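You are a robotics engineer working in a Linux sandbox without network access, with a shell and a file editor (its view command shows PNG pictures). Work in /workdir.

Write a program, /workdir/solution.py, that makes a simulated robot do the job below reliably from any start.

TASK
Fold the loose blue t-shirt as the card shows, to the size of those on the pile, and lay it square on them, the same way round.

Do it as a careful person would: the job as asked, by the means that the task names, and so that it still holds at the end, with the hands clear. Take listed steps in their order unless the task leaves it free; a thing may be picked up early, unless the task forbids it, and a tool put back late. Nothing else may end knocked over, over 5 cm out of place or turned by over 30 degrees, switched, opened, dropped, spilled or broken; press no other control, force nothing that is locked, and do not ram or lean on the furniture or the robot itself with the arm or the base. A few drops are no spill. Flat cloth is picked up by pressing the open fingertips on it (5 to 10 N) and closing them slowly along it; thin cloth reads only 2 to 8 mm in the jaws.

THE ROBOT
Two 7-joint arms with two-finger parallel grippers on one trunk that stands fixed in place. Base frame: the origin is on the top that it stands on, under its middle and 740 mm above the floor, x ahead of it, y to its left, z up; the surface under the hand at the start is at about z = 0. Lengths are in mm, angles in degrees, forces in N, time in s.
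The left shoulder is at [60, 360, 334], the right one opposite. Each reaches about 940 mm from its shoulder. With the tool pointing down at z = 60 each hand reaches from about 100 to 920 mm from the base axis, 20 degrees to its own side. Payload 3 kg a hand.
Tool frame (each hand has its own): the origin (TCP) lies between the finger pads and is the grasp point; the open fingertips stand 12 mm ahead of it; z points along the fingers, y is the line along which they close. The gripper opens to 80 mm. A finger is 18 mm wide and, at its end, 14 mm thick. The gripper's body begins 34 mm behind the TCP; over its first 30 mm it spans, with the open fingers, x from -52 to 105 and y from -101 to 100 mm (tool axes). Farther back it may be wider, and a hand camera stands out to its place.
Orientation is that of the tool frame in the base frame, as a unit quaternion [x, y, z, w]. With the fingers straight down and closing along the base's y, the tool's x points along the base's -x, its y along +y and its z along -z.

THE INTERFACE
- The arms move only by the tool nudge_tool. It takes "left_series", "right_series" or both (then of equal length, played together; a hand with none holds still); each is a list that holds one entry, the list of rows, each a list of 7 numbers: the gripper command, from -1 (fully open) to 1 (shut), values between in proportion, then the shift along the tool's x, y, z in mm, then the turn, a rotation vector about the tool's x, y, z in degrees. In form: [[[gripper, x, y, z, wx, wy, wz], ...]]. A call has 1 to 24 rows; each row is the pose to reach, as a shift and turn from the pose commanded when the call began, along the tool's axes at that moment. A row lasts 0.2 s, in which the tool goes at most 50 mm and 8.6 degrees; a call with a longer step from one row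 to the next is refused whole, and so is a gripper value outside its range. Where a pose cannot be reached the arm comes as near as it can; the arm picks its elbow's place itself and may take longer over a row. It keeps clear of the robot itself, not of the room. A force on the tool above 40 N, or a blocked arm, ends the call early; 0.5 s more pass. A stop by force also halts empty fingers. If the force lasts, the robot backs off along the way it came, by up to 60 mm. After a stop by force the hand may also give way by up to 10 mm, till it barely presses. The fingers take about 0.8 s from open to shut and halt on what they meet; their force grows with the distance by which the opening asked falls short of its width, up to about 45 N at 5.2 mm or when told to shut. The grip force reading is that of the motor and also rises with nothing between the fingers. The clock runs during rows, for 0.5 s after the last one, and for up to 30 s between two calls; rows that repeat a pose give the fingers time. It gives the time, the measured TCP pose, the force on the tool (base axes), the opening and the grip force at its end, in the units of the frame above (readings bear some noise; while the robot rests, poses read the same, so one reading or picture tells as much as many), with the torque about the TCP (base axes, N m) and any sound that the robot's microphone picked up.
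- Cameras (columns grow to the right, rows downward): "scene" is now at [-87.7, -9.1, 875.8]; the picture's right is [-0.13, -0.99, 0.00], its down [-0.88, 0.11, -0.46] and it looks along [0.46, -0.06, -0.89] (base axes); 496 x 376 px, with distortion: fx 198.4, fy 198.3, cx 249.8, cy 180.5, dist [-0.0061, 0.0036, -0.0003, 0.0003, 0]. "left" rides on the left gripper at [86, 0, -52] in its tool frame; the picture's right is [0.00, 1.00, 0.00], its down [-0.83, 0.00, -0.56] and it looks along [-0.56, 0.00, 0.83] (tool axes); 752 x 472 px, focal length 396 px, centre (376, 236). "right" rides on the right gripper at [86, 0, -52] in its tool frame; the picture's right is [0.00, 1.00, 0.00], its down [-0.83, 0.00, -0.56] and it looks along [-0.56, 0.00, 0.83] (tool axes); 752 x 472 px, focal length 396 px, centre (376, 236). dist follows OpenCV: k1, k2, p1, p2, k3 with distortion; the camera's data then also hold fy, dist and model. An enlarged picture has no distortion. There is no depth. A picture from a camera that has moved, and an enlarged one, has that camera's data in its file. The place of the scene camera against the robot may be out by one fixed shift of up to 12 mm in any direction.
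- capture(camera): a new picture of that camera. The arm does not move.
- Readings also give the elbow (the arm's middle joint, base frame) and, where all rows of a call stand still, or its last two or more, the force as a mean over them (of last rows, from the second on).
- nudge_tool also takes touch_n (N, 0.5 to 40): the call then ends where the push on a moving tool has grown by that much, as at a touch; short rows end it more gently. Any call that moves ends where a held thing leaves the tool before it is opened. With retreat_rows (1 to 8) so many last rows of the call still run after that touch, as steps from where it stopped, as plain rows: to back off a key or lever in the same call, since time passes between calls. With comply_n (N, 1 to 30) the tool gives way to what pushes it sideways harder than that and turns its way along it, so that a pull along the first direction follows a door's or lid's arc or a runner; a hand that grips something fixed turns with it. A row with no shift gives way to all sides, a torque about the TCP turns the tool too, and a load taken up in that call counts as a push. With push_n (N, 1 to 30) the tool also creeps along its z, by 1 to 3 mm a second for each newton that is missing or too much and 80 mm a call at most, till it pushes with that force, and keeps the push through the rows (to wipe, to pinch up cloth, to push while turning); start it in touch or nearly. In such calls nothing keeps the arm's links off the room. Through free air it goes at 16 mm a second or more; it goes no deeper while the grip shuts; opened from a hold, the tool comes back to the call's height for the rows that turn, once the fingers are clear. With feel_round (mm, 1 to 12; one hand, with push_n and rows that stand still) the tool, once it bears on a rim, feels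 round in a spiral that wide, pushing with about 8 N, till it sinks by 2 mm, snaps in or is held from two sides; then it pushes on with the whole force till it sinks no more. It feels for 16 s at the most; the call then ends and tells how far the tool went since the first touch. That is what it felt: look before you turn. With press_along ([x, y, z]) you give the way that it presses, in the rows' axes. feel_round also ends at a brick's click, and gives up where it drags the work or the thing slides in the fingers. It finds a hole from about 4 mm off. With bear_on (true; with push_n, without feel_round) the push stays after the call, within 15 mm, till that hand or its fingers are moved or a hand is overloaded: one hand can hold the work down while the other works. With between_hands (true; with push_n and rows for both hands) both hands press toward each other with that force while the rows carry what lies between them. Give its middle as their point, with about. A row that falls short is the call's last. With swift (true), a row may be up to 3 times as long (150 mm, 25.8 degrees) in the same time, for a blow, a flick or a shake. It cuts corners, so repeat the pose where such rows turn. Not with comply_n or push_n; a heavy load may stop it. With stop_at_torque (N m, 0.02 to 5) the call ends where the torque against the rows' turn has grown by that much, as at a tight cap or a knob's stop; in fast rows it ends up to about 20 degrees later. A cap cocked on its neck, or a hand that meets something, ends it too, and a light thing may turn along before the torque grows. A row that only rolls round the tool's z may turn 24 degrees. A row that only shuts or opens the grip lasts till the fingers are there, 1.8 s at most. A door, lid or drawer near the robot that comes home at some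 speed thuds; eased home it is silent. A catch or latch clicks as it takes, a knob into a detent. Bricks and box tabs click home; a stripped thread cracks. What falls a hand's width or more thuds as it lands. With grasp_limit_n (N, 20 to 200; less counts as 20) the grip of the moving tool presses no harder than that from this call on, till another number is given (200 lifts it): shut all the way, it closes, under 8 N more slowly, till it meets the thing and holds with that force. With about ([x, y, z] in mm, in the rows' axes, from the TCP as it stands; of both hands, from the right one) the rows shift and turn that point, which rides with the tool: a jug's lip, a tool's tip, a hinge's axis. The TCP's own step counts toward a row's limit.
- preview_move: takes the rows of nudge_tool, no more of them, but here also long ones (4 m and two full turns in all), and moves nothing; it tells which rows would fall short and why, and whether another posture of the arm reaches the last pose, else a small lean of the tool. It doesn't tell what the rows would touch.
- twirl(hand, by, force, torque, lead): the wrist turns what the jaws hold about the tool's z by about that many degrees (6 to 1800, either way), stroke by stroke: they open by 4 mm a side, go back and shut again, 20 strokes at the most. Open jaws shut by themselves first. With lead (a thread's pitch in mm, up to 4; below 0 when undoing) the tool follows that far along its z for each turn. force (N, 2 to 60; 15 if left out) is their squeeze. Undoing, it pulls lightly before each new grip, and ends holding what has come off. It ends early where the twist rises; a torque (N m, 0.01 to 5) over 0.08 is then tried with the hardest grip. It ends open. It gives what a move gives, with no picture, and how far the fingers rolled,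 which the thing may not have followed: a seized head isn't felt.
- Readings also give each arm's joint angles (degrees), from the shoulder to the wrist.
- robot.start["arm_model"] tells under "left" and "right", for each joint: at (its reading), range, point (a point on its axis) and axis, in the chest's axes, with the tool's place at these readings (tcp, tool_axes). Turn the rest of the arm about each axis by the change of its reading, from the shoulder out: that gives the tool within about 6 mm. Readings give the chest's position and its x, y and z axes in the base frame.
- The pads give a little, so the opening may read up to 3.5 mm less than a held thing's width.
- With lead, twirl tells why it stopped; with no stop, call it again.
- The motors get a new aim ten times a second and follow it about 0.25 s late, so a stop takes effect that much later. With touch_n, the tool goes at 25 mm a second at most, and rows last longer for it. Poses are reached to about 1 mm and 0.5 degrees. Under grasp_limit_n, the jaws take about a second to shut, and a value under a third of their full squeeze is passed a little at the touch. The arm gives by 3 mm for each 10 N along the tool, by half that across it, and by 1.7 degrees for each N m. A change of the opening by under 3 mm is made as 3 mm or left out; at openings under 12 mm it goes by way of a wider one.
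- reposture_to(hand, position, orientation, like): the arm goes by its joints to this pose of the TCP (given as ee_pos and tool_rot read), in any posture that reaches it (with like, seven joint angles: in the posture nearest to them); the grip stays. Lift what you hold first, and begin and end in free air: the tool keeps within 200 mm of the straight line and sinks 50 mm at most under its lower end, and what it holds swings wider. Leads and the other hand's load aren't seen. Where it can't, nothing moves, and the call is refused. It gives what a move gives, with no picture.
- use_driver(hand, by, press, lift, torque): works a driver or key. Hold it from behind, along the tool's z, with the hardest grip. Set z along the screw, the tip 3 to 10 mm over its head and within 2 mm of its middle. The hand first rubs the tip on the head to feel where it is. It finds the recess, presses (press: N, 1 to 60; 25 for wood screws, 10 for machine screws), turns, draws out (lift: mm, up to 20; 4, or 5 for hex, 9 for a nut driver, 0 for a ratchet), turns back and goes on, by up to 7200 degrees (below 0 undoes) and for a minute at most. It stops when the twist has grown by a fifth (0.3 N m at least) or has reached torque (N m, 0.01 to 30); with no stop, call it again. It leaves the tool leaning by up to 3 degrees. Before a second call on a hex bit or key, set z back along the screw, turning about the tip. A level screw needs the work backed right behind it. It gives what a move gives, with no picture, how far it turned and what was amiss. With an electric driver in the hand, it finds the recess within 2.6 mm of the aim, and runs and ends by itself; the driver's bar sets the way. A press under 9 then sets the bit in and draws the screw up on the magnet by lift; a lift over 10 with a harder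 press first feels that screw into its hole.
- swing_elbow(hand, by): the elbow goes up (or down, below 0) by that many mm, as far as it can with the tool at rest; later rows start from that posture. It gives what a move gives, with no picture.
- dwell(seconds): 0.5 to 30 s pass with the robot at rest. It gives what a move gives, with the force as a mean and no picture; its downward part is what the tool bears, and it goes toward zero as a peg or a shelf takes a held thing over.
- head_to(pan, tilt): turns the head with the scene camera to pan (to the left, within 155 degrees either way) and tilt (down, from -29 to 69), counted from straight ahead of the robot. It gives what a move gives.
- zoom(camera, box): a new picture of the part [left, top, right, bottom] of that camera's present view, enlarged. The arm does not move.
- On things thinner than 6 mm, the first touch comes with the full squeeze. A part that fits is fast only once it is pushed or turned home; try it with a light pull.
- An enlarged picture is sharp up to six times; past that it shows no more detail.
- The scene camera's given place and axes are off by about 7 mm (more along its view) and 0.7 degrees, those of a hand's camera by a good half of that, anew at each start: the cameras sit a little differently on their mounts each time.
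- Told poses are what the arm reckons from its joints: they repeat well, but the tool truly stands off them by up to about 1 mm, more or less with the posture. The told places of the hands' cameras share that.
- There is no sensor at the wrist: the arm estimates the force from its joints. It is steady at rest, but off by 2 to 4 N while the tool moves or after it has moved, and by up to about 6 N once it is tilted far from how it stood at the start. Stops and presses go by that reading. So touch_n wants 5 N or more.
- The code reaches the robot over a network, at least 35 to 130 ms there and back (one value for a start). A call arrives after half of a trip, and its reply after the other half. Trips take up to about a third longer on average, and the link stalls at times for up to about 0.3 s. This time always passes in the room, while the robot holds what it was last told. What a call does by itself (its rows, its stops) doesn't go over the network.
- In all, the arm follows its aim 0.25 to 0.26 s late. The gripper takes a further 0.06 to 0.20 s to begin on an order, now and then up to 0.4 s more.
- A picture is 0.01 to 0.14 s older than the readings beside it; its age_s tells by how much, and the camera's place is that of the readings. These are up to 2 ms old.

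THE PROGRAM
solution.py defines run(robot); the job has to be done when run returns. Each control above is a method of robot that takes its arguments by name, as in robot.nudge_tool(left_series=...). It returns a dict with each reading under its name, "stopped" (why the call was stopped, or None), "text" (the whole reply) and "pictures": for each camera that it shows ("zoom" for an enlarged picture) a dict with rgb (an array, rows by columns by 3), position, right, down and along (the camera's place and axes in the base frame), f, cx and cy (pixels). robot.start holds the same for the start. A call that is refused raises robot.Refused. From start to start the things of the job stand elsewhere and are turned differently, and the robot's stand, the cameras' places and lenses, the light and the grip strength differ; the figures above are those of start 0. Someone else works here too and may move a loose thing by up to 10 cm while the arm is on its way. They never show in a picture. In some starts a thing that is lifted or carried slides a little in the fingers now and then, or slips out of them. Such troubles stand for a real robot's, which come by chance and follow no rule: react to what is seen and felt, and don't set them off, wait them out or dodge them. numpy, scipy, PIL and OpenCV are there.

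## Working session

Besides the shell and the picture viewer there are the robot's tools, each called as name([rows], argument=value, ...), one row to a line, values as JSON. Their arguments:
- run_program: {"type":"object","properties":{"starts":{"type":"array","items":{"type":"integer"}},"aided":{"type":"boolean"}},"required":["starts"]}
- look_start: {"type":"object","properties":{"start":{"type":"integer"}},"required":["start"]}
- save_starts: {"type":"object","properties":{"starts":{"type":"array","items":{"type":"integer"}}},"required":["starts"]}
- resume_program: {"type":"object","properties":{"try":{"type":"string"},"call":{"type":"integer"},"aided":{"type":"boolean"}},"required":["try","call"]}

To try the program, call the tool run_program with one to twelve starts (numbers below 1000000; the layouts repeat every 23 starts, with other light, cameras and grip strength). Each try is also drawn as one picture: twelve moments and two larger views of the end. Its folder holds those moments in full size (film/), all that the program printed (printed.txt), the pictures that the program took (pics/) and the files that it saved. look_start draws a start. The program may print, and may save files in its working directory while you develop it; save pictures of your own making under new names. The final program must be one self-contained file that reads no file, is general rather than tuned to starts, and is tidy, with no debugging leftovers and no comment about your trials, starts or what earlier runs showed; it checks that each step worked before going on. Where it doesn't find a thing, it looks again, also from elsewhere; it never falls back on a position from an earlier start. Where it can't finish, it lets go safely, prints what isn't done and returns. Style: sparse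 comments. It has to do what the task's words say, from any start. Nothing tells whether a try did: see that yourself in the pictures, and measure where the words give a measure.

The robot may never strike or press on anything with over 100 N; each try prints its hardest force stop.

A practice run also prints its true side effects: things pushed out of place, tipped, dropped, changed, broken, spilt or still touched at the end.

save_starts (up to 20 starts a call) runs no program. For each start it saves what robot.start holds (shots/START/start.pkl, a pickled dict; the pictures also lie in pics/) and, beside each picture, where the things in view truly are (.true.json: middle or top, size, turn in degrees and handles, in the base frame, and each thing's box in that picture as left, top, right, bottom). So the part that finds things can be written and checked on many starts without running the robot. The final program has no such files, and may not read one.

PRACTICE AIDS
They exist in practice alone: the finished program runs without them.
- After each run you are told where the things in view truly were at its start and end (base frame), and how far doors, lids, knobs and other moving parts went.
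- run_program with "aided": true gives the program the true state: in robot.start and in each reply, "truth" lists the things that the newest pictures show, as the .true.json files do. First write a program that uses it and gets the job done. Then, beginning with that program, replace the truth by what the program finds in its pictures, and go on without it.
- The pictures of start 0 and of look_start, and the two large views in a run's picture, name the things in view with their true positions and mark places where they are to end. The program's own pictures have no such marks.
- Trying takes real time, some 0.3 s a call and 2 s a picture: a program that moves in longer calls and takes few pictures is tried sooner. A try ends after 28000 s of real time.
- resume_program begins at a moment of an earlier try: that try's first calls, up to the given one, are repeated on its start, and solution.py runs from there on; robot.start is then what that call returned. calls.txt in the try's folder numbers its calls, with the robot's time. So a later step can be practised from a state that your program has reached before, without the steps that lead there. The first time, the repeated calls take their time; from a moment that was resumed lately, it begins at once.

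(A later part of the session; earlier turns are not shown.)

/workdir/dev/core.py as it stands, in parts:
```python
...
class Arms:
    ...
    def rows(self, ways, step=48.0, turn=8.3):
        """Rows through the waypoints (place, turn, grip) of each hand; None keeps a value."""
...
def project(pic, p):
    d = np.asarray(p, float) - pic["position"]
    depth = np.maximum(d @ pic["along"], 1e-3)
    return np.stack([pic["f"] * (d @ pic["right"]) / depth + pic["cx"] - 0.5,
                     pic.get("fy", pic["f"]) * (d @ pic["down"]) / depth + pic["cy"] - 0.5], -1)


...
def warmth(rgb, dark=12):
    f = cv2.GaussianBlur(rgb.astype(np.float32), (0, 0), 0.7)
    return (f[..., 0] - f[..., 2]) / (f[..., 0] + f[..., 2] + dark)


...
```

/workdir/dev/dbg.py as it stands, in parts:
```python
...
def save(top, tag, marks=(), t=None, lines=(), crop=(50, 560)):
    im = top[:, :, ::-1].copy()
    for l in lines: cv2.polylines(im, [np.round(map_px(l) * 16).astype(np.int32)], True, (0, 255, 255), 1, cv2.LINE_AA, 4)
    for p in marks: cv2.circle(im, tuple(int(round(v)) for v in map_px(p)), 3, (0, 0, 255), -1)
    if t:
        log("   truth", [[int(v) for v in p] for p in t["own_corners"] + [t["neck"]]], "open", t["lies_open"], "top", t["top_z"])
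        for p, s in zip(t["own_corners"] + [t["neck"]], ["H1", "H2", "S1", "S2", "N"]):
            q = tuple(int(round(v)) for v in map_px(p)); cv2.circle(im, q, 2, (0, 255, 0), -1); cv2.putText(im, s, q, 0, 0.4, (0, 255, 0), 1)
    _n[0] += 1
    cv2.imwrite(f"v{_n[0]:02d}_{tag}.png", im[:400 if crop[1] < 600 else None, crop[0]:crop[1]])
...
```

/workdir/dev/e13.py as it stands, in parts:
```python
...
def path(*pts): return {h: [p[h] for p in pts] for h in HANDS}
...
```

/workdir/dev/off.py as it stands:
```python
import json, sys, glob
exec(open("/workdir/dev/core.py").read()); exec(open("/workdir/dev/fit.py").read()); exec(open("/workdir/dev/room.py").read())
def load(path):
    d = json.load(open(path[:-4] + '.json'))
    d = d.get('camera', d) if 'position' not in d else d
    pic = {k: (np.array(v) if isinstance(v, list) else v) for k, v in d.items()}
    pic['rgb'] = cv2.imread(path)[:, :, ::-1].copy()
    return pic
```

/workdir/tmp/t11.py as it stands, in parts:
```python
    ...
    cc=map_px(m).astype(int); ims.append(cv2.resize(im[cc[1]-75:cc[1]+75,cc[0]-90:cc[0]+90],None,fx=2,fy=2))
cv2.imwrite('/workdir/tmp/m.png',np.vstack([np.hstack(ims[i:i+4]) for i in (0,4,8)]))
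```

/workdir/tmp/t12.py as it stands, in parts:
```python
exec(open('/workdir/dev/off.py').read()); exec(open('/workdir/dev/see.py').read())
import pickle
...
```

run_program(starts=[0,1,2,3,4,5,6,7,8,9,10,11], aided=true)

```text
start 0: the program ran to its end; ended at 101 s after 50 calls; force stops 0; side effects: none; picture: runs/043_start0/film.png
truly, at the start (base frame, mm): blue t-shirt middle [185.0, -132.0, 26.0], its own corners (two of the hem, then the upper outer ends) [[127.0, -147.0, 6.0], [159.0, -104.0, 2.0], [190.0, -166.0, 1.0], [203.0, 13.0, 7.0]], the middle of its top edge [229.0, -99.0, 2.0], 21% lying open; folding card middle [467.0, -567.0, 133.0], turned -100.0 degrees; folded blue t-shirt middle [20.0, -588.0, 10.0], turned -93.0 degrees
truly, at the end (base frame, mm): blue t-shirt middle [372.0, 1.0, 4.0], its own corners (two of the hem, then the upper outer ends) [[612.0, 169.0, 2.0], [628.0, -165.0, 10.0], [252.0, -257.0, 13.0], [237.0, 248.0, 14.0]], the middle of its top edge [152.0, 3.0, 2.0], 97% lying open; folding card middle [467.0, -567.0, 133.0], turned -100.0 degrees

start 1: the program ran to its end; ended at 193 s after 89 calls; force stops 0; side effects: none; picture: runs/043_start1/film.png
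truly, at the start (base frame, mm): blue t-shirt middle [180.0, -105.0, 26.0], its own corners (two of the hem, then the upper outer ends) [[121.0, -112.0, 6.0], [159.0, -74.0, 2.0], [181.0, -140.0, 1.0], [219.0, 36.0, 7.0]], the middle of its top edge [229.0, -79.0, 2.0], 20% lying open; folding card middle [557.0, -654.0, 133.0], turned -104.0 degrees; folded blue t-shirt middle [181.0, -579.0, 52.0], turned -71.0 degrees
truly, at the end (base frame, mm): blue t-shirt middle [526.0, 66.0, 7.0], its own corners (two of the hem, then the upper outer ends) [[297.0, -77.0, 5.0], [354.0, 253.0, 2.0], [628.0, 227.0, 1.0], [627.0, -197.0, 11.0]], the middle of its top edge [502.0, 49.0, 6.0], 67% lying open

start 2: the program ran to its end; ended at 221 s after 105 calls; force stops 0; side effects: none; picture: runs/043_start2/film.png
truly, at the start (base frame, mm): blue t-shirt middle [162.0, -129.0, 26.0], its own corners (two of the hem, then the upper outer ends) [[120.0, -173.0, 6.0], [126.0, -119.0, 2.0], [184.0, -156.0, 1.0], [101.0, 4.0, 7.0]], the middle of its top edge [183.0, -78.0, 2.0], 20% lying open; folding card middle [561.0, -699.0, 133.0], turned -85.0 degrees; folded blue t-shirt middle [196.0, -602.0, 52.0], turned -115.0 degrees; folded blue t-shirt middle [203.0, -606.0, 31.0], turned -114.0 degrees; folded blue t-shirt middle [200.0, -597.0, 10.0], turned -116.0 degrees
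truly, at the end (base frame, mm): blue t-shirt middle [415.0, -29.0, 7.0], its own corners (two of the hem, then the upper outer ends) [[593.0, 187.0, 14.0], [574.0, -103.0, 5.0], [462.0, -138.0, 14.0], [241.0, 168.0, 10.0]], the middle of its top edge [251.0, -118.0, 2.0], 76% lying open

start 3: the program ran to its end; ended at 224 s after 96 calls; force stops 0; side effects: none; picture: runs/043_start3/film.png
truly, at the start (base frame, mm): blue t-shirt middle [170.0, -114.0, 26.0], its own corners (two of the hem, then the upper outer ends) [[118.0, -143.0, 6.0], [140.0, -94.0, 2.0], [184.0, -147.0, 1.0], [155.0, 31.0, 7.0]], the middle of its top edge [207.0, -72.0, 2.0], 20% lying open; folding card middle [517.0, -724.0, 133.0], turned -96.0 degrees
truly, at the end (base frame, mm): blue t-shirt middle [480.0, 49.0, 5.0], its own corners (two of the hem, then the upper outer ends) [[598.0, 334.0, 12.0], [378.0, 102.0, 2.0], [588.0, -198.0, 6.0], [250.0, 152.0, 2.0]], the middle of its top edge [371.0, -107.0, 2.0], 67% lying open

start 4: the program ran to its end; ended at 196 s after 89 calls; force stops 0; side effects: none; picture: runs/043_start4/film.png
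truly, at the start (base frame, mm): blue t-shirt middle [244.0, -152.0, 26.0], its own corners (two of the hem, then the upper outer ends) [[192.0, -182.0, 6.0], [212.0, -132.0, 2.0], [258.0, -184.0, 1.0], [223.0, -8.0, 7.0]], the middle of its top edge [278.0, -109.0, 2.0], 21% lying open; folding card middle [510.0, -578.0, 133.0], turned -101.0 degrees; folded blue t-shirt middle [178.0, -621.0, 52.0], turned -86.0 degrees
truly, at the end (base frame, mm): blue t-shirt middle [421.0, 3.0, 4.0], its own corners (two of the hem, then the upper outer ends) [[685.0, 152.0, 4.0], [658.0, -166.0, 2.0], [265.0, -171.0, 31.0], [307.0, 176.0, 1.0]], the middle of its top edge [203.0, 15.0, 2.0], 92% lying open

start 5: the program ran to its end; ended at 210 s after 97 calls; force stops 0; side effects: none; picture: runs/043_start5/film.png
truly, at the start (base frame, mm): blue t-shirt middle [238.0, -140.0, 26.0], its own corners (two of the hem, then the upper outer ends) [[182.0, -161.0, 6.0], [211.0, -115.0, 2.0], [247.0, -174.0, 1.0], [243.0, 6.0, 7.0]], the middle of its top edge [280.0, -104.0, 2.0], 20% lying open; folded blue t-shirt middle [164.0, -570.0, 52.0], turned -72.0 degrees; folded blue t-shirt middle [175.0, -566.0, 31.0], turned -71.0 degrees; folding card middle [504.0, -673.0, 133.0], turned -81.0 degrees
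truly, at the end (base frame, mm): blue t-shirt middle [414.0, -13.0, 4.0], its own corners (two of the hem, then the upper outer ends) [[666.0, 161.0, 2.0], [661.0, -167.0, 3.0], [297.0, -172.0, 1.0], [256.0, 160.0, 14.0]], the middle of its top edge [204.0, -16.0, 2.0], 90% lying open

start 6: the program ran to its end; ended at 220 s after 103 calls; force stops 0; side effects: none; picture: runs/043_start6/film.png
truly, at the start (base frame, mm): blue t-shirt middle [225.0, -174.0, 26.0], its own corners (two of the hem, then the upper outer ends) [[166.0, -184.0, 6.0], [202.0, -144.0, 2.0], [227.0, -209.0, 1.0], [255.0, -31.0, 7.0]], the middle of its top edge [272.0, -145.0, 2.0], 20% lying open; folding card middle [481.0, -546.0, 133.0], turned -95.0 degrees; folded blue t-shirt middle [186.0, -565.0, 52.0], turned -97.0 degrees; folded blue t-shirt middle [195.0, -572.0, 31.0], turned -96.0 degrees
truly, at the end (base frame, mm): blue t-shirt middle [533.0, 60.0, 8.0], its own corners (two of the hem, then the upper outer ends) [[636.0, 308.0, 22.0], [579.0, 24.0, 41.0], [654.0, -199.0, 13.0], [298.0, 181.0, 10.0]], the middle of its top edge [411.0, -82.0, 3.0], 66% lying open; folding card middle [481.0, -546.0, 133.0], turned -95.0 degrees

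start 7: the program ran to its end; ended at 171 s after 80 calls; force stops 0; side effects: none; picture: runs/043_start7/film.png
truly, at the start (base frame, mm): blue t-shirt middle [217.0, -97.0, 26.0], its own corners (two of the hem, then the upper outer ends) [[157.0, -95.0, 6.0], [201.0, -64.0, 2.0], [212.0, -132.0, 1.0], [277.0, 36.0, 7.0]], the middle of its top edge [269.0, -79.0, 2.0], 20% lying open; folding card middle [458.0, -596.0, 133.0], turned -72.0 degrees; folded blue t-shirt middle [102.0, -571.0, 52.0], turned -76.0 degrees; folded blue t-shirt middle [113.0, -565.0, 31.0], turned -75.0 degrees
truly, at the end (base frame, mm): blue t-shirt middle [417.0, 35.0, 8.0], its own corners (two of the hem, then the upper outer ends) [[630.0, 108.0, 14.0], [516.0, -136.0, 8.0], [235.0, -161.0, 2.0], [462.0, 230.0, 1.0]], the middle of its top edge [228.0, 121.0, 2.0], 71% lying open

start 8: the program ran to its end; ended at 203 s after 97 calls; force stops 0; side effects: none; picture: runs/043_start8/film.png
truly, at the start (base frame, mm): blue t-shirt middle [191.0, -125.0, 26.0], its own corners (two of the hem, then the upper outer ends) [[132.0, -132.0, 6.0], [170.0, -94.0, 2.0], [192.0, -160.0, 1.0], [229.0, 16.0, 7.0]], the middle of its top edge [240.0, -99.0, 2.0], 20% lying open; folding card middle [576.0, -477.0, 133.0], turned -101.0 degrees; folded blue t-shirt middle [156.0, -581.0, 52.0], turned -111.0 degrees
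truly, at the end (base frame, mm): blue t-shirt middle [427.0, 34.0, 4.0], its own corners (two of the hem, then the upper outer ends) [[680.0, 197.0, 2.0], [659.0, -122.0, 4.0], [277.0, -114.0, 16.0], [296.0, 287.0, 10.0]], the middle of its top edge [211.0, 25.0, 2.0], 93% lying open; folding card middle [576.0, -477.0, 133.0], turned -101.0 degrees

start 9: the program ran to its end; ended at 223 s after 97 calls; force stops 0; side effects: none; picture: runs/043_start9/film.png
truly, at the start (base frame, mm): blue t-shirt middle [191.0, -107.0, 26.0], its own corners (two of the hem, then the upper outer ends) [[138.0, -133.0, 6.0], [161.0, -85.0, 2.0], [203.0, -139.0, 1.0], [181.0, 39.0, 7.0]], the middle of its top edge [229.0, -66.0, 2.0], 21% lying open; folding card middle [499.0, -550.0, 133.0], turned -104.0 degrees
truly, at the end (base frame, mm): blue t-shirt middle [497.0, 55.0, 7.0], its own corners (two of the hem, then the upper outer ends) [[566.0, 316.0, 7.0], [350.0, 128.0, 2.0], [542.0, -211.0, 8.0], [364.0, 134.0, 12.0]], the middle of its top edge [427.0, -101.0, 2.0], 55% lying open; folding card middle [499.0, -550.0, 133.0], turned -104.0 degrees

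start 10: the program ran to its end; ended at 143 s after 71 calls; force stops 0; side effects: none; picture: runs/043_start10/film.png
truly, at the start (base frame, mm): blue t-shirt middle [167.0, -121.0, 26.0], its own corners (two of the hem, then the upper outer ends) [[113.0, -146.0, 6.0], [137.0, -98.0, 2.0], [178.0, -154.0, 1.0], [159.0, 25.0, 7.0]], the middle of its top edge [205.0, -81.0, 2.0], 20% lying open; folded blue t-shirt middle [262.0, -539.0, 52.0], turned -75.0 degrees; folded blue t-shirt middle [274.0, -533.0, 31.0], turned -74.0 degrees; folded blue t-shirt middle [267.0, -530.0, 10.0], turned -77.0 degrees; folding card middle [598.0, -687.0, 133.0], turned -92.0 degrees
truly, at the end (base frame, mm): blue t-shirt middle [556.0, 29.0, 7.0], its own corners (two of the hem, then the upper outer ends) [[368.0, 118.0, 14.0], [627.0, 264.0, 24.0], [407.0, 118.0, 8.0], [549.0, -211.0, 8.0]], the middle of its top edge [520.0, -136.0, 2.0], 54% lying open

start 11: the program ran to its end; ended at 245 s after 121 calls; force stops 0; side effects: none; picture: runs/043_start11/film.png
truly, at the start (base frame, mm): blue t-shirt middle [181.0, -12.0, 26.0], its own corners (two of the hem, then the upper outer ends) [[133.0, -46.0, 6.0], [148.0, 5.0, 2.0], [198.0, -42.0, 1.0], [148.0, 130.0, 7.0]], the middle of its top edge [212.0, 34.0, 2.0], 20% lying open; folding card middle [478.0, -441.0, 133.0], turned -94.0 degrees; folded blue t-shirt middle [121.0, -580.0, 52.0], turned -103.0 degrees
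truly, at the end (base frame, mm): blue t-shirt middle [546.0, 126.0, 13.0], its own corners (two of the hem, then the upper outer ends) [[507.0, 366.0, 2.0], [473.0, 331.0, 4.0], [522.0, -8.0, 14.0], [581.0, 37.0, 1.0]], the middle of its top edge [626.0, -84.0, 2.0], 58% lying open; folding card middle [478.0, -441.0, 133.0], turned -94.0 degrees
```

```bash
cd /workdir; cat > dev/sum.sh <<'E'
#!/bin/bash
# usage: sum.sh NNN [pattern]
for d in $(ls -d /workdir/runs/$1_start* | sort -V); do echo "== $(basename $d)"; grep -E "${2:-STATE|TROUBLE|STOP|CRASH|Error|FLAT|GAVE|tight|reposture}" $d/log.txt | cut -c1-${3:-150}; done
E
chmod +x dev/sum.sh; dev/sum.sh 043
```

```text
== 043_start0
5.4 STATE 0 area 0.21 fit 0.11 head -33.79 up True hem False shoulders False
46.7 STATE 1 area 0.63 fit 0.23 head 6.06 up False hem False shoulders True
71.4 STATE 2 area 0.79 fit 0.35 head -0.15 up False hem True shoulders True
101.0 STATE 3 area 1.03 fit 0.71 head 1.91 up False hem True shoulders True
FLAT
== 043_start1
5.6 STATE 0 area 0.21 fit 0.11 head -35.92 up True hem False shoulders False
49.6 STATE 1 area 0.75 fit 0.32 head 0.68 up True hem False shoulders False
98.3 STATE 2 area 0.63 fit 0.26 head 0.53 up False hem False shoulders True
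122.2 STATE 3 area 0.79 fit 0.26 head 5.44 up False hem False shoulders True
131.3 TROUBLE the cloth is not where it was
137.9 STATE 4 area 0.79 fit 0.26 head 5.41 up False hem False shoulders True
146.8 TROUBLE the cloth is not where it was
  reposture left
155.0 STATE 5 area 0.79 fit 0.26 head 5.42 up False hem False shoulders False
GAVE UP the shirt does not come to lie flat
== 043_start2
5.2 STATE 0 area 0.21 fit 0.12 head -13.14 up True hem False shoulders False
50.4 STATE 1 area 0.58 fit 0.16 head 2.56 up True hem False shoulders False
  reposture right
93.1 STATE 2 area 0.4 fit 0.18 head 1.07 up False hem False shoulders False
137.8 STATE 3 area 0.64 fit 0.25 head 0.17 up True hem False shoulders False
182.3 STATE 4 area 0.69 fit 0.24 head -2.33 up False hem False shoulders True
203.2 TROUBLE a move fell short
  reposture left
  reposture right
214.2 STATE 5 area 0.81 fit 0.38 head 15.6 up False hem False shoulders True
219.2 TROUBLE the cloth is not where it was
GAVE UP the shirt does not come to lie flat
== 043_start3
5.6 STATE 0 area 0.2 fit 0.12 head -30.65 up True hem False shoulders False
  reposture right
63.5 STATE 1 area 0.64 fit 0.25 head 5.38 up False hem False shoulders True
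88.6 STATE 2 area 0.81 fit 0.33 head 0.19 up False hem True shoulders True
122.8 STATE 3 area 0.99 fit 0.65 head -1.6 up False hem True shoulders True
153.2 STATE 4 area 0.97 fit 0.57 head -1.85 up False hem True shoulders True
184.4 STATE 5 area 0.98 fit 0.52 head -2.61 up False hem True shoulders True
GAVE UP the shirt does not come to lie flat
== 043_start4
5.3 STATE 0 area 0.21 fit 0.12 head -28.55 up True hem False shoulders False
49.4 STATE 1 area 0.67 fit 0.22 head 3.87 up False hem False shoulders True
79.5 STATE 2 area 0.96 fit 0.55 head -0.62 up False hem False shoulders True
107.5 STATE 3 area 0.92 fit 0.54 head 2.49 up False hem True shoulders True
138.4 STATE 4 area 1.01 fit 0.53 head 0.96 up False hem True shoulders True
169.5 STATE 5 area 1.02 fit 0.54 head 1.51 up False hem True shoulders True
GAVE UP the shirt does not come to lie flat
== 043_start5
5.7 STATE 0 area 0.2 fit 0.11 head -23.8 up True hem False shoulders False
  reposture left
51.0 STATE 1 area 0.55 fit 0.19 head -0.15 up False hem False shoulders False
97.1 STATE 2 area 0.65 fit 0.24 head 3.03 up False hem False shoulders True
  reposture left
124.0 STATE 3 area 0.89 fit 0.4 head 1.07 up False hem True shoulders True
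153.9 STATE 4 area 0.96 fit 0.68 head 0.25 up False hem True shoulders True
183.9 STATE 5 area 0.95 fit 0.68 head 0.68 up False hem True shoulders True
GAVE UP the shirt does not come to lie flat
== 043_start6
5.6 STATE 0 area 0.2 fit 0.12 head -32.64 up True hem False shoulders False
  reposture right
  reposture left
54.6 STATE 1 area 0.55 fit 0.24 head 2.89 up False hem False shoulders True
60.5 TROUBLE the cloth is not where it was
66.7 STATE 2 area 0.55 fit 0.24 head 2.86 up False hem False shoulders False
107.3 STATE 3 area 0.74 fit 0.39 head -0.55 up False hem False shoulders False
154.8 STATE 4 area 0.61 fit 0.24 head -3.93 up True hem False shoulders True
181.1 STATE 5 area 0.87 fit 0.38 head 1.34 up True hem True shoulders True
GAVE UP the shirt does not come to lie flat
== 043_start7
5.5 STATE 0 area 0.21 fit 0.11 head 29.11 up True hem False shoulders False
54.0 STATE 1 area 0.7 fit 0.25 head -1.15 up True hem False shoulders False
96.1 STATE 2 area 0.79 fit 0.19 head -6.17 up False hem False shoulders True
125.0 STATE 3 area 0.76 fit 0.27 head -7.74 up False hem False shoulders True
135.2 TROUBLE the cloth is not where it was
142.1 STATE 4 area 0.76 fit 0.27 head -7.75 up False hem False shoulders True
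152.2 TROUBLE the cloth is not where it was
159.1 STATE 5 area 0.76 fit 0.27 head -7.76 up False hem False shoulders True
169.6 TROUBLE the cloth is not where it was
GAVE UP the shirt does not come to lie flat
== 043_start8
5.3 STATE 0 area 0.21 fit 0.12 head -33.92 up True hem False shoulders False
48.8 STATE 1 area 0.75 fit 0.34 head 1.92 up True hem False shoulders False
  reposture right
96.2 STATE 2 area 0.62 fit 0.25 head -1.14 up False hem False shoulders True
120.5 STATE 3 area 0.82 fit 0.3 head -14.8 up False hem False shoulders True
151.8 STATE 4 area 0.82 fit 0.29 head -16.72 up False hem False shoulders True
177.2 STATE 5 area 0.8 fit 0.28 head -16.3 up False hem True shoulders True
GAVE UP the shirt does not come to lie flat
== 043_start9
6.0 STATE 0 area 0.21 fit 0.12 head -14.88 up True hem False shoulders False
59.3 STATE 1 area 0.76 fit 0.2 head 8.8 up False hem False shoulders True
85.2 STATE 2 area 0.81 fit 0.29 head -4.19 up False hem True shoulders True
115.8 STATE 3 area 0.86 fit 0.42 head 2.51 up False hem True shoulders True
146.7 STATE 4 area 0.87 fit 0.43 head 1.87 up False hem True shoulders True
181.2 STATE 5 area 0.87 fit 0.42 head 0.89 up False hem True shoulders True
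  reposture right
GAVE UP the shirt does not come to lie flat
== 043_start10
5.2 STATE 0 area 0.2 fit 0.11 head -34.35 up True hem False shoulders False
54.1 STATE 1 area 0.73 fit 0.35 head -0.71 up True hem False shoulders False
95.6 STATE 2 area 0.56 fit 0.22 head -0.98 up False hem False shoulders True
101.5 TROUBLE the cloth is not where it was
107.7 STATE 3 area 0.57 fit 0.22 head -0.98 up False hem False shoulders False
116.7 TROUBLE the cloth is not in the fingers
123.0 STATE 4 area 0.56 fit 0.23 head -4.18 up False hem False shoulders True
129.0 TROUBLE the cloth is not where it was
135.1 STATE 5 area 0.56 fit 0.23 head -4.19 up False hem False shoulders True
141.1 TROUBLE the cloth is not where it was
GAVE UP the shirt does not come to lie flat
== 043_start11
5.8 STATE 0 area 0.2 fit 0.11 head -4.48 up True hem False shoulders False
49.9 STATE 1 area 0.84 fit 0.37 head -2.8 up True hem False shoulders False
93.9 STATE 2 area 0.8 fit 0.2 head -1.7 up False hem False shoulders True
120.2 STATE 3 area 0.86 fit 0.25 head 20.6 up False hem False shoulders False
162.0 STATE 4 area 0.59 fit 0.21 head -7.57 up False hem False shoulders False
  reposture right
  reposture left
207.1 STATE 5 area 0.39 fit 0.18 head 4.51 up False hem False shoulders False
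GAVE UP the shirt does not come to lie flat
```

```bash
cd /workdir; cat > dev/rows.py <<'E'
# usage: rows.py width pattern dir... ; one row for each dir
import sys, cv2, glob, os, re, numpy as np
w=int(sys.argv[1]); rows=[]
for d in sys.argv[3:]:
    fs=[f for f in sorted(glob.glob(d+'/v*.png')) if re.search(sys.argv[2],os.path.basename(f))][:1600//w]
    ims=[]
    for f in fs:
        im=cv2.imread(f); im=im[10:360,60:480] if im.shape[1]==510 else im
        im=cv2.resize(im,(w,int(w*350/420)),interpolation=cv2.INTER_AREA); cv2.putText(im,d.split('start')[-1]+' '+os.path.basename(f)[1:-4],(2,12),0,0.4,(0,255,255),1); ims.append(im)
    if ims: rows.append(np.hstack(ims))
W=max(r.shape[1] for r in rows)
if os.path.exists('/workdir/tmp/m.png'): os.remove('/workdir/tmp/m.png')
cv2.imwrite('/workdir/tmp/m.png',np.vstack([np.pad(r,((0,0),(0,W-r.shape[1]),(0,0))) for r in rows]))
E
python dev/rows.py 228 '_(s[1-9]|rope)' runs/043_start{0,1,2,3,4,5}
```

```text
(no output)
```

View /workdir/tmp/m.png

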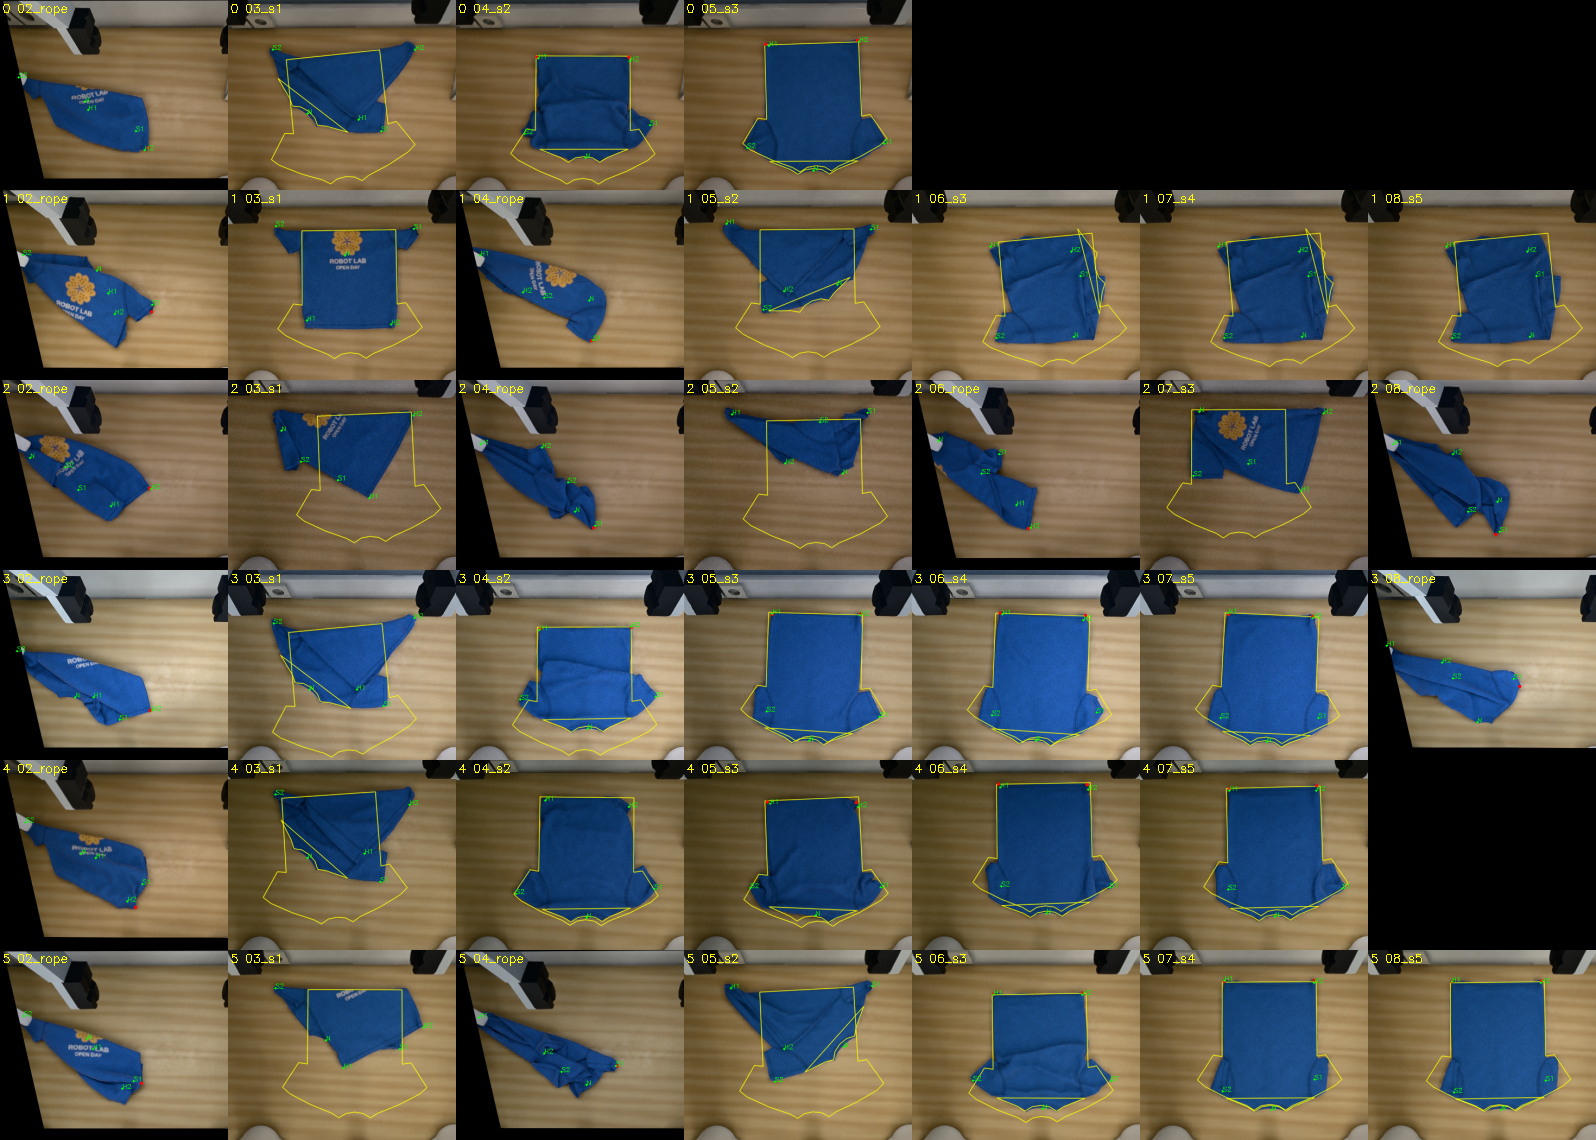

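```bash
cd /workdir; python dev/rows.py 228 '_(s[1-9]|rope)' runs/043_start{6,7,8,9,10,11}
```

```text
(no output)
```

View /workdir/tmp/m.png

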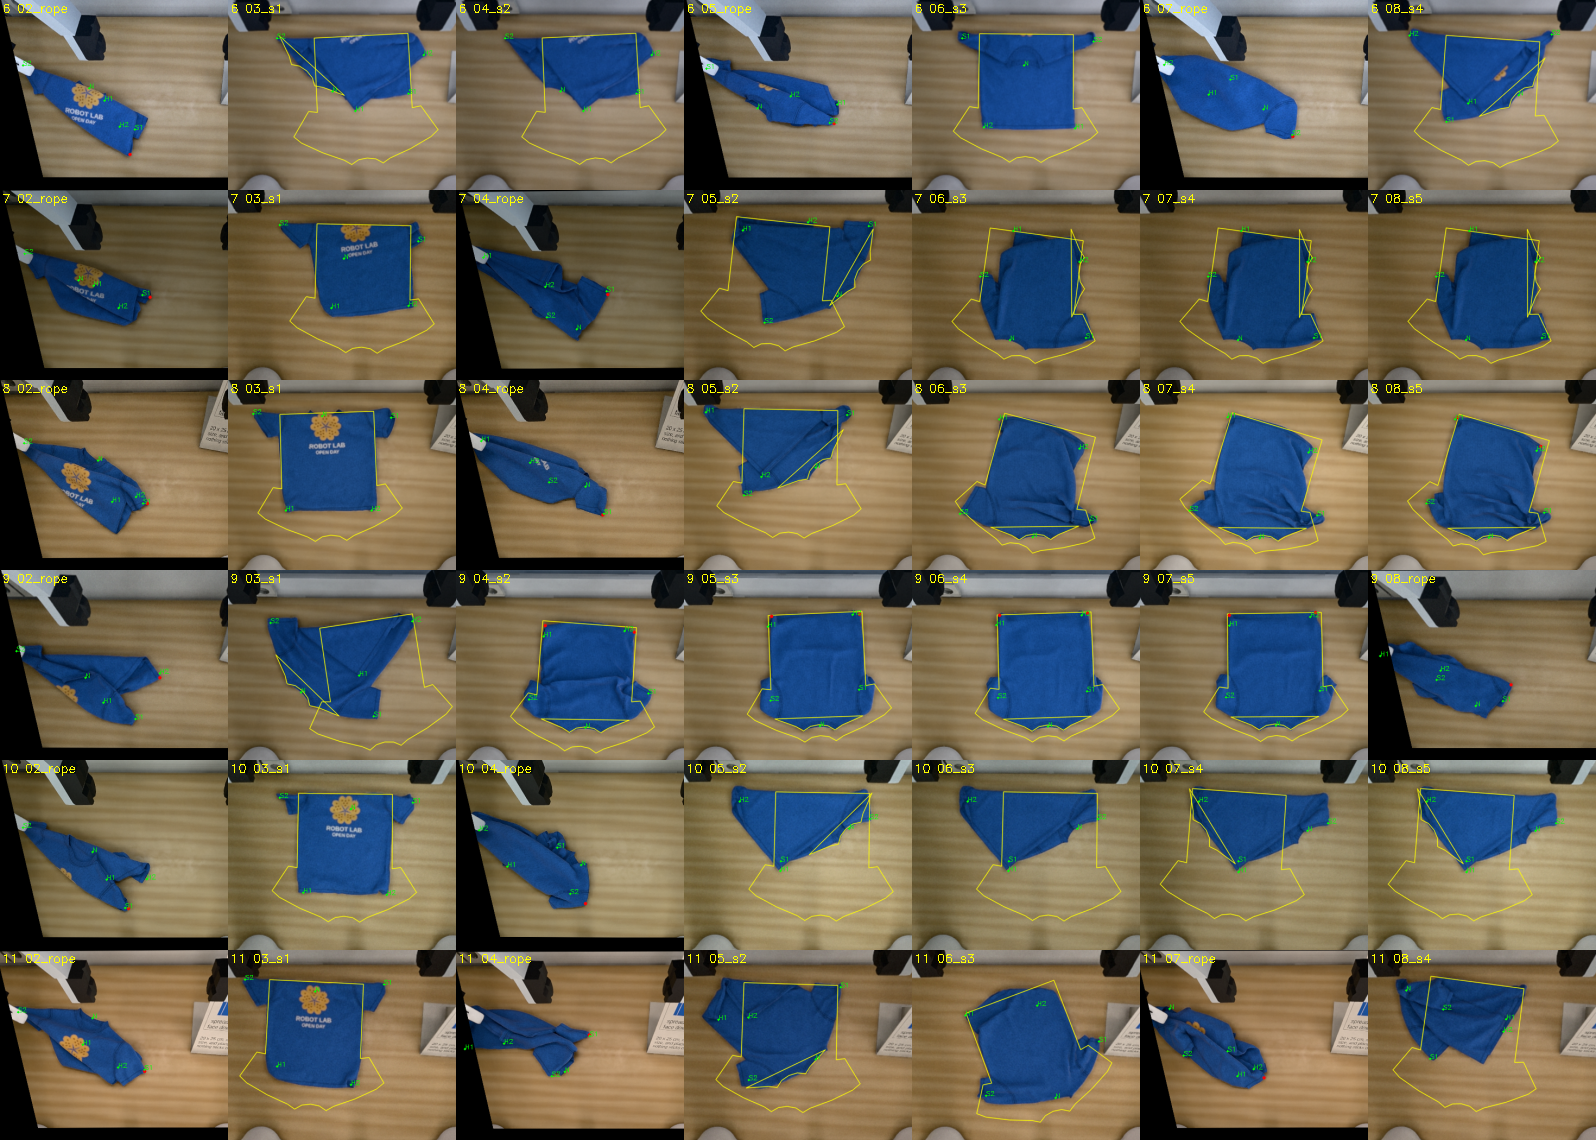

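```bash
cd /workdir; cat > dev/big.py <<'E'
# usage: big.py cols x0 x1 y0 y1 scale z pkl... ; rectified crops with more contrast
import sys; exec(open('/workdir/dev/off.py').read()); import pickle, os
cols=int(sys.argv[1]); x0,x1,y0,y1,sc,z=map(float,sys.argv[2:8]); ims=[]
for f in sys.argv[8:]:
    d=pickle.load(open(f,'rb')); X,Y=np.meshgrid(np.arange(x1,x0,-1/sc),np.arange(y1,y0,-1/sc),indexing='ij')
    im=cv2.remap(d['pic']['rgb'],project(d['pic'],np.dstack([X,Y,X*0+z])).astype(np.float32),None,cv2.INTER_CUBIC)[:,:,::-1].astype(np.float32)
    b=warmth(im[:,:,::-1])<-0.3; m=np.median(im[...,0][b]) if b.any() else 100; g=(im[...,0]/m)[...,None]**1.6
    im=np.where(b[...,None],im*g*170/m,im).clip(0,255).astype(np.uint8)
    for t in d['truth'] or []:
        if t['name']=='blue t-shirt':
            for p,s in zip(t['own_corners']+[t['neck']],['H1','H2','S1','S2','N']):
                q=(int((y1-p[1])*sc),int((x1-p[0])*sc)); cv2.circle(im,q,2,(0,255,0),-1); cv2.putText(im,f'{s} {p[2]:.0f}',q,0,0.35,(0,255,0),1)
    cv2.putText(im,f.split('start')[-1][:-4],(2,12),0,0.45,(0,255,255),1); ims.append(im)
ims+=[ims[0]*0]*(-len(ims)%cols)
if os.path.exists('/workdir/tmp/m.png'): os.remove('/workdir/tmp/m.png')
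cv2.imwrite('/workdir/tmp/m.png',np.vstack([np.hstack(ims[i:i+cols]) for i in range(0,len(ims),cols)]))
E
python dev/big.py 3 120 450 -300 320 0.85 3 runs/043_start0/k0[45]*.pkl runs/043_start3/k0[4567]*.pkl runs/043_start4/k0[456]*.pkl runs/043_start5/k0[67]*.pkl runs/043_start9/k05*.pkl
```

```text
(no output)
```

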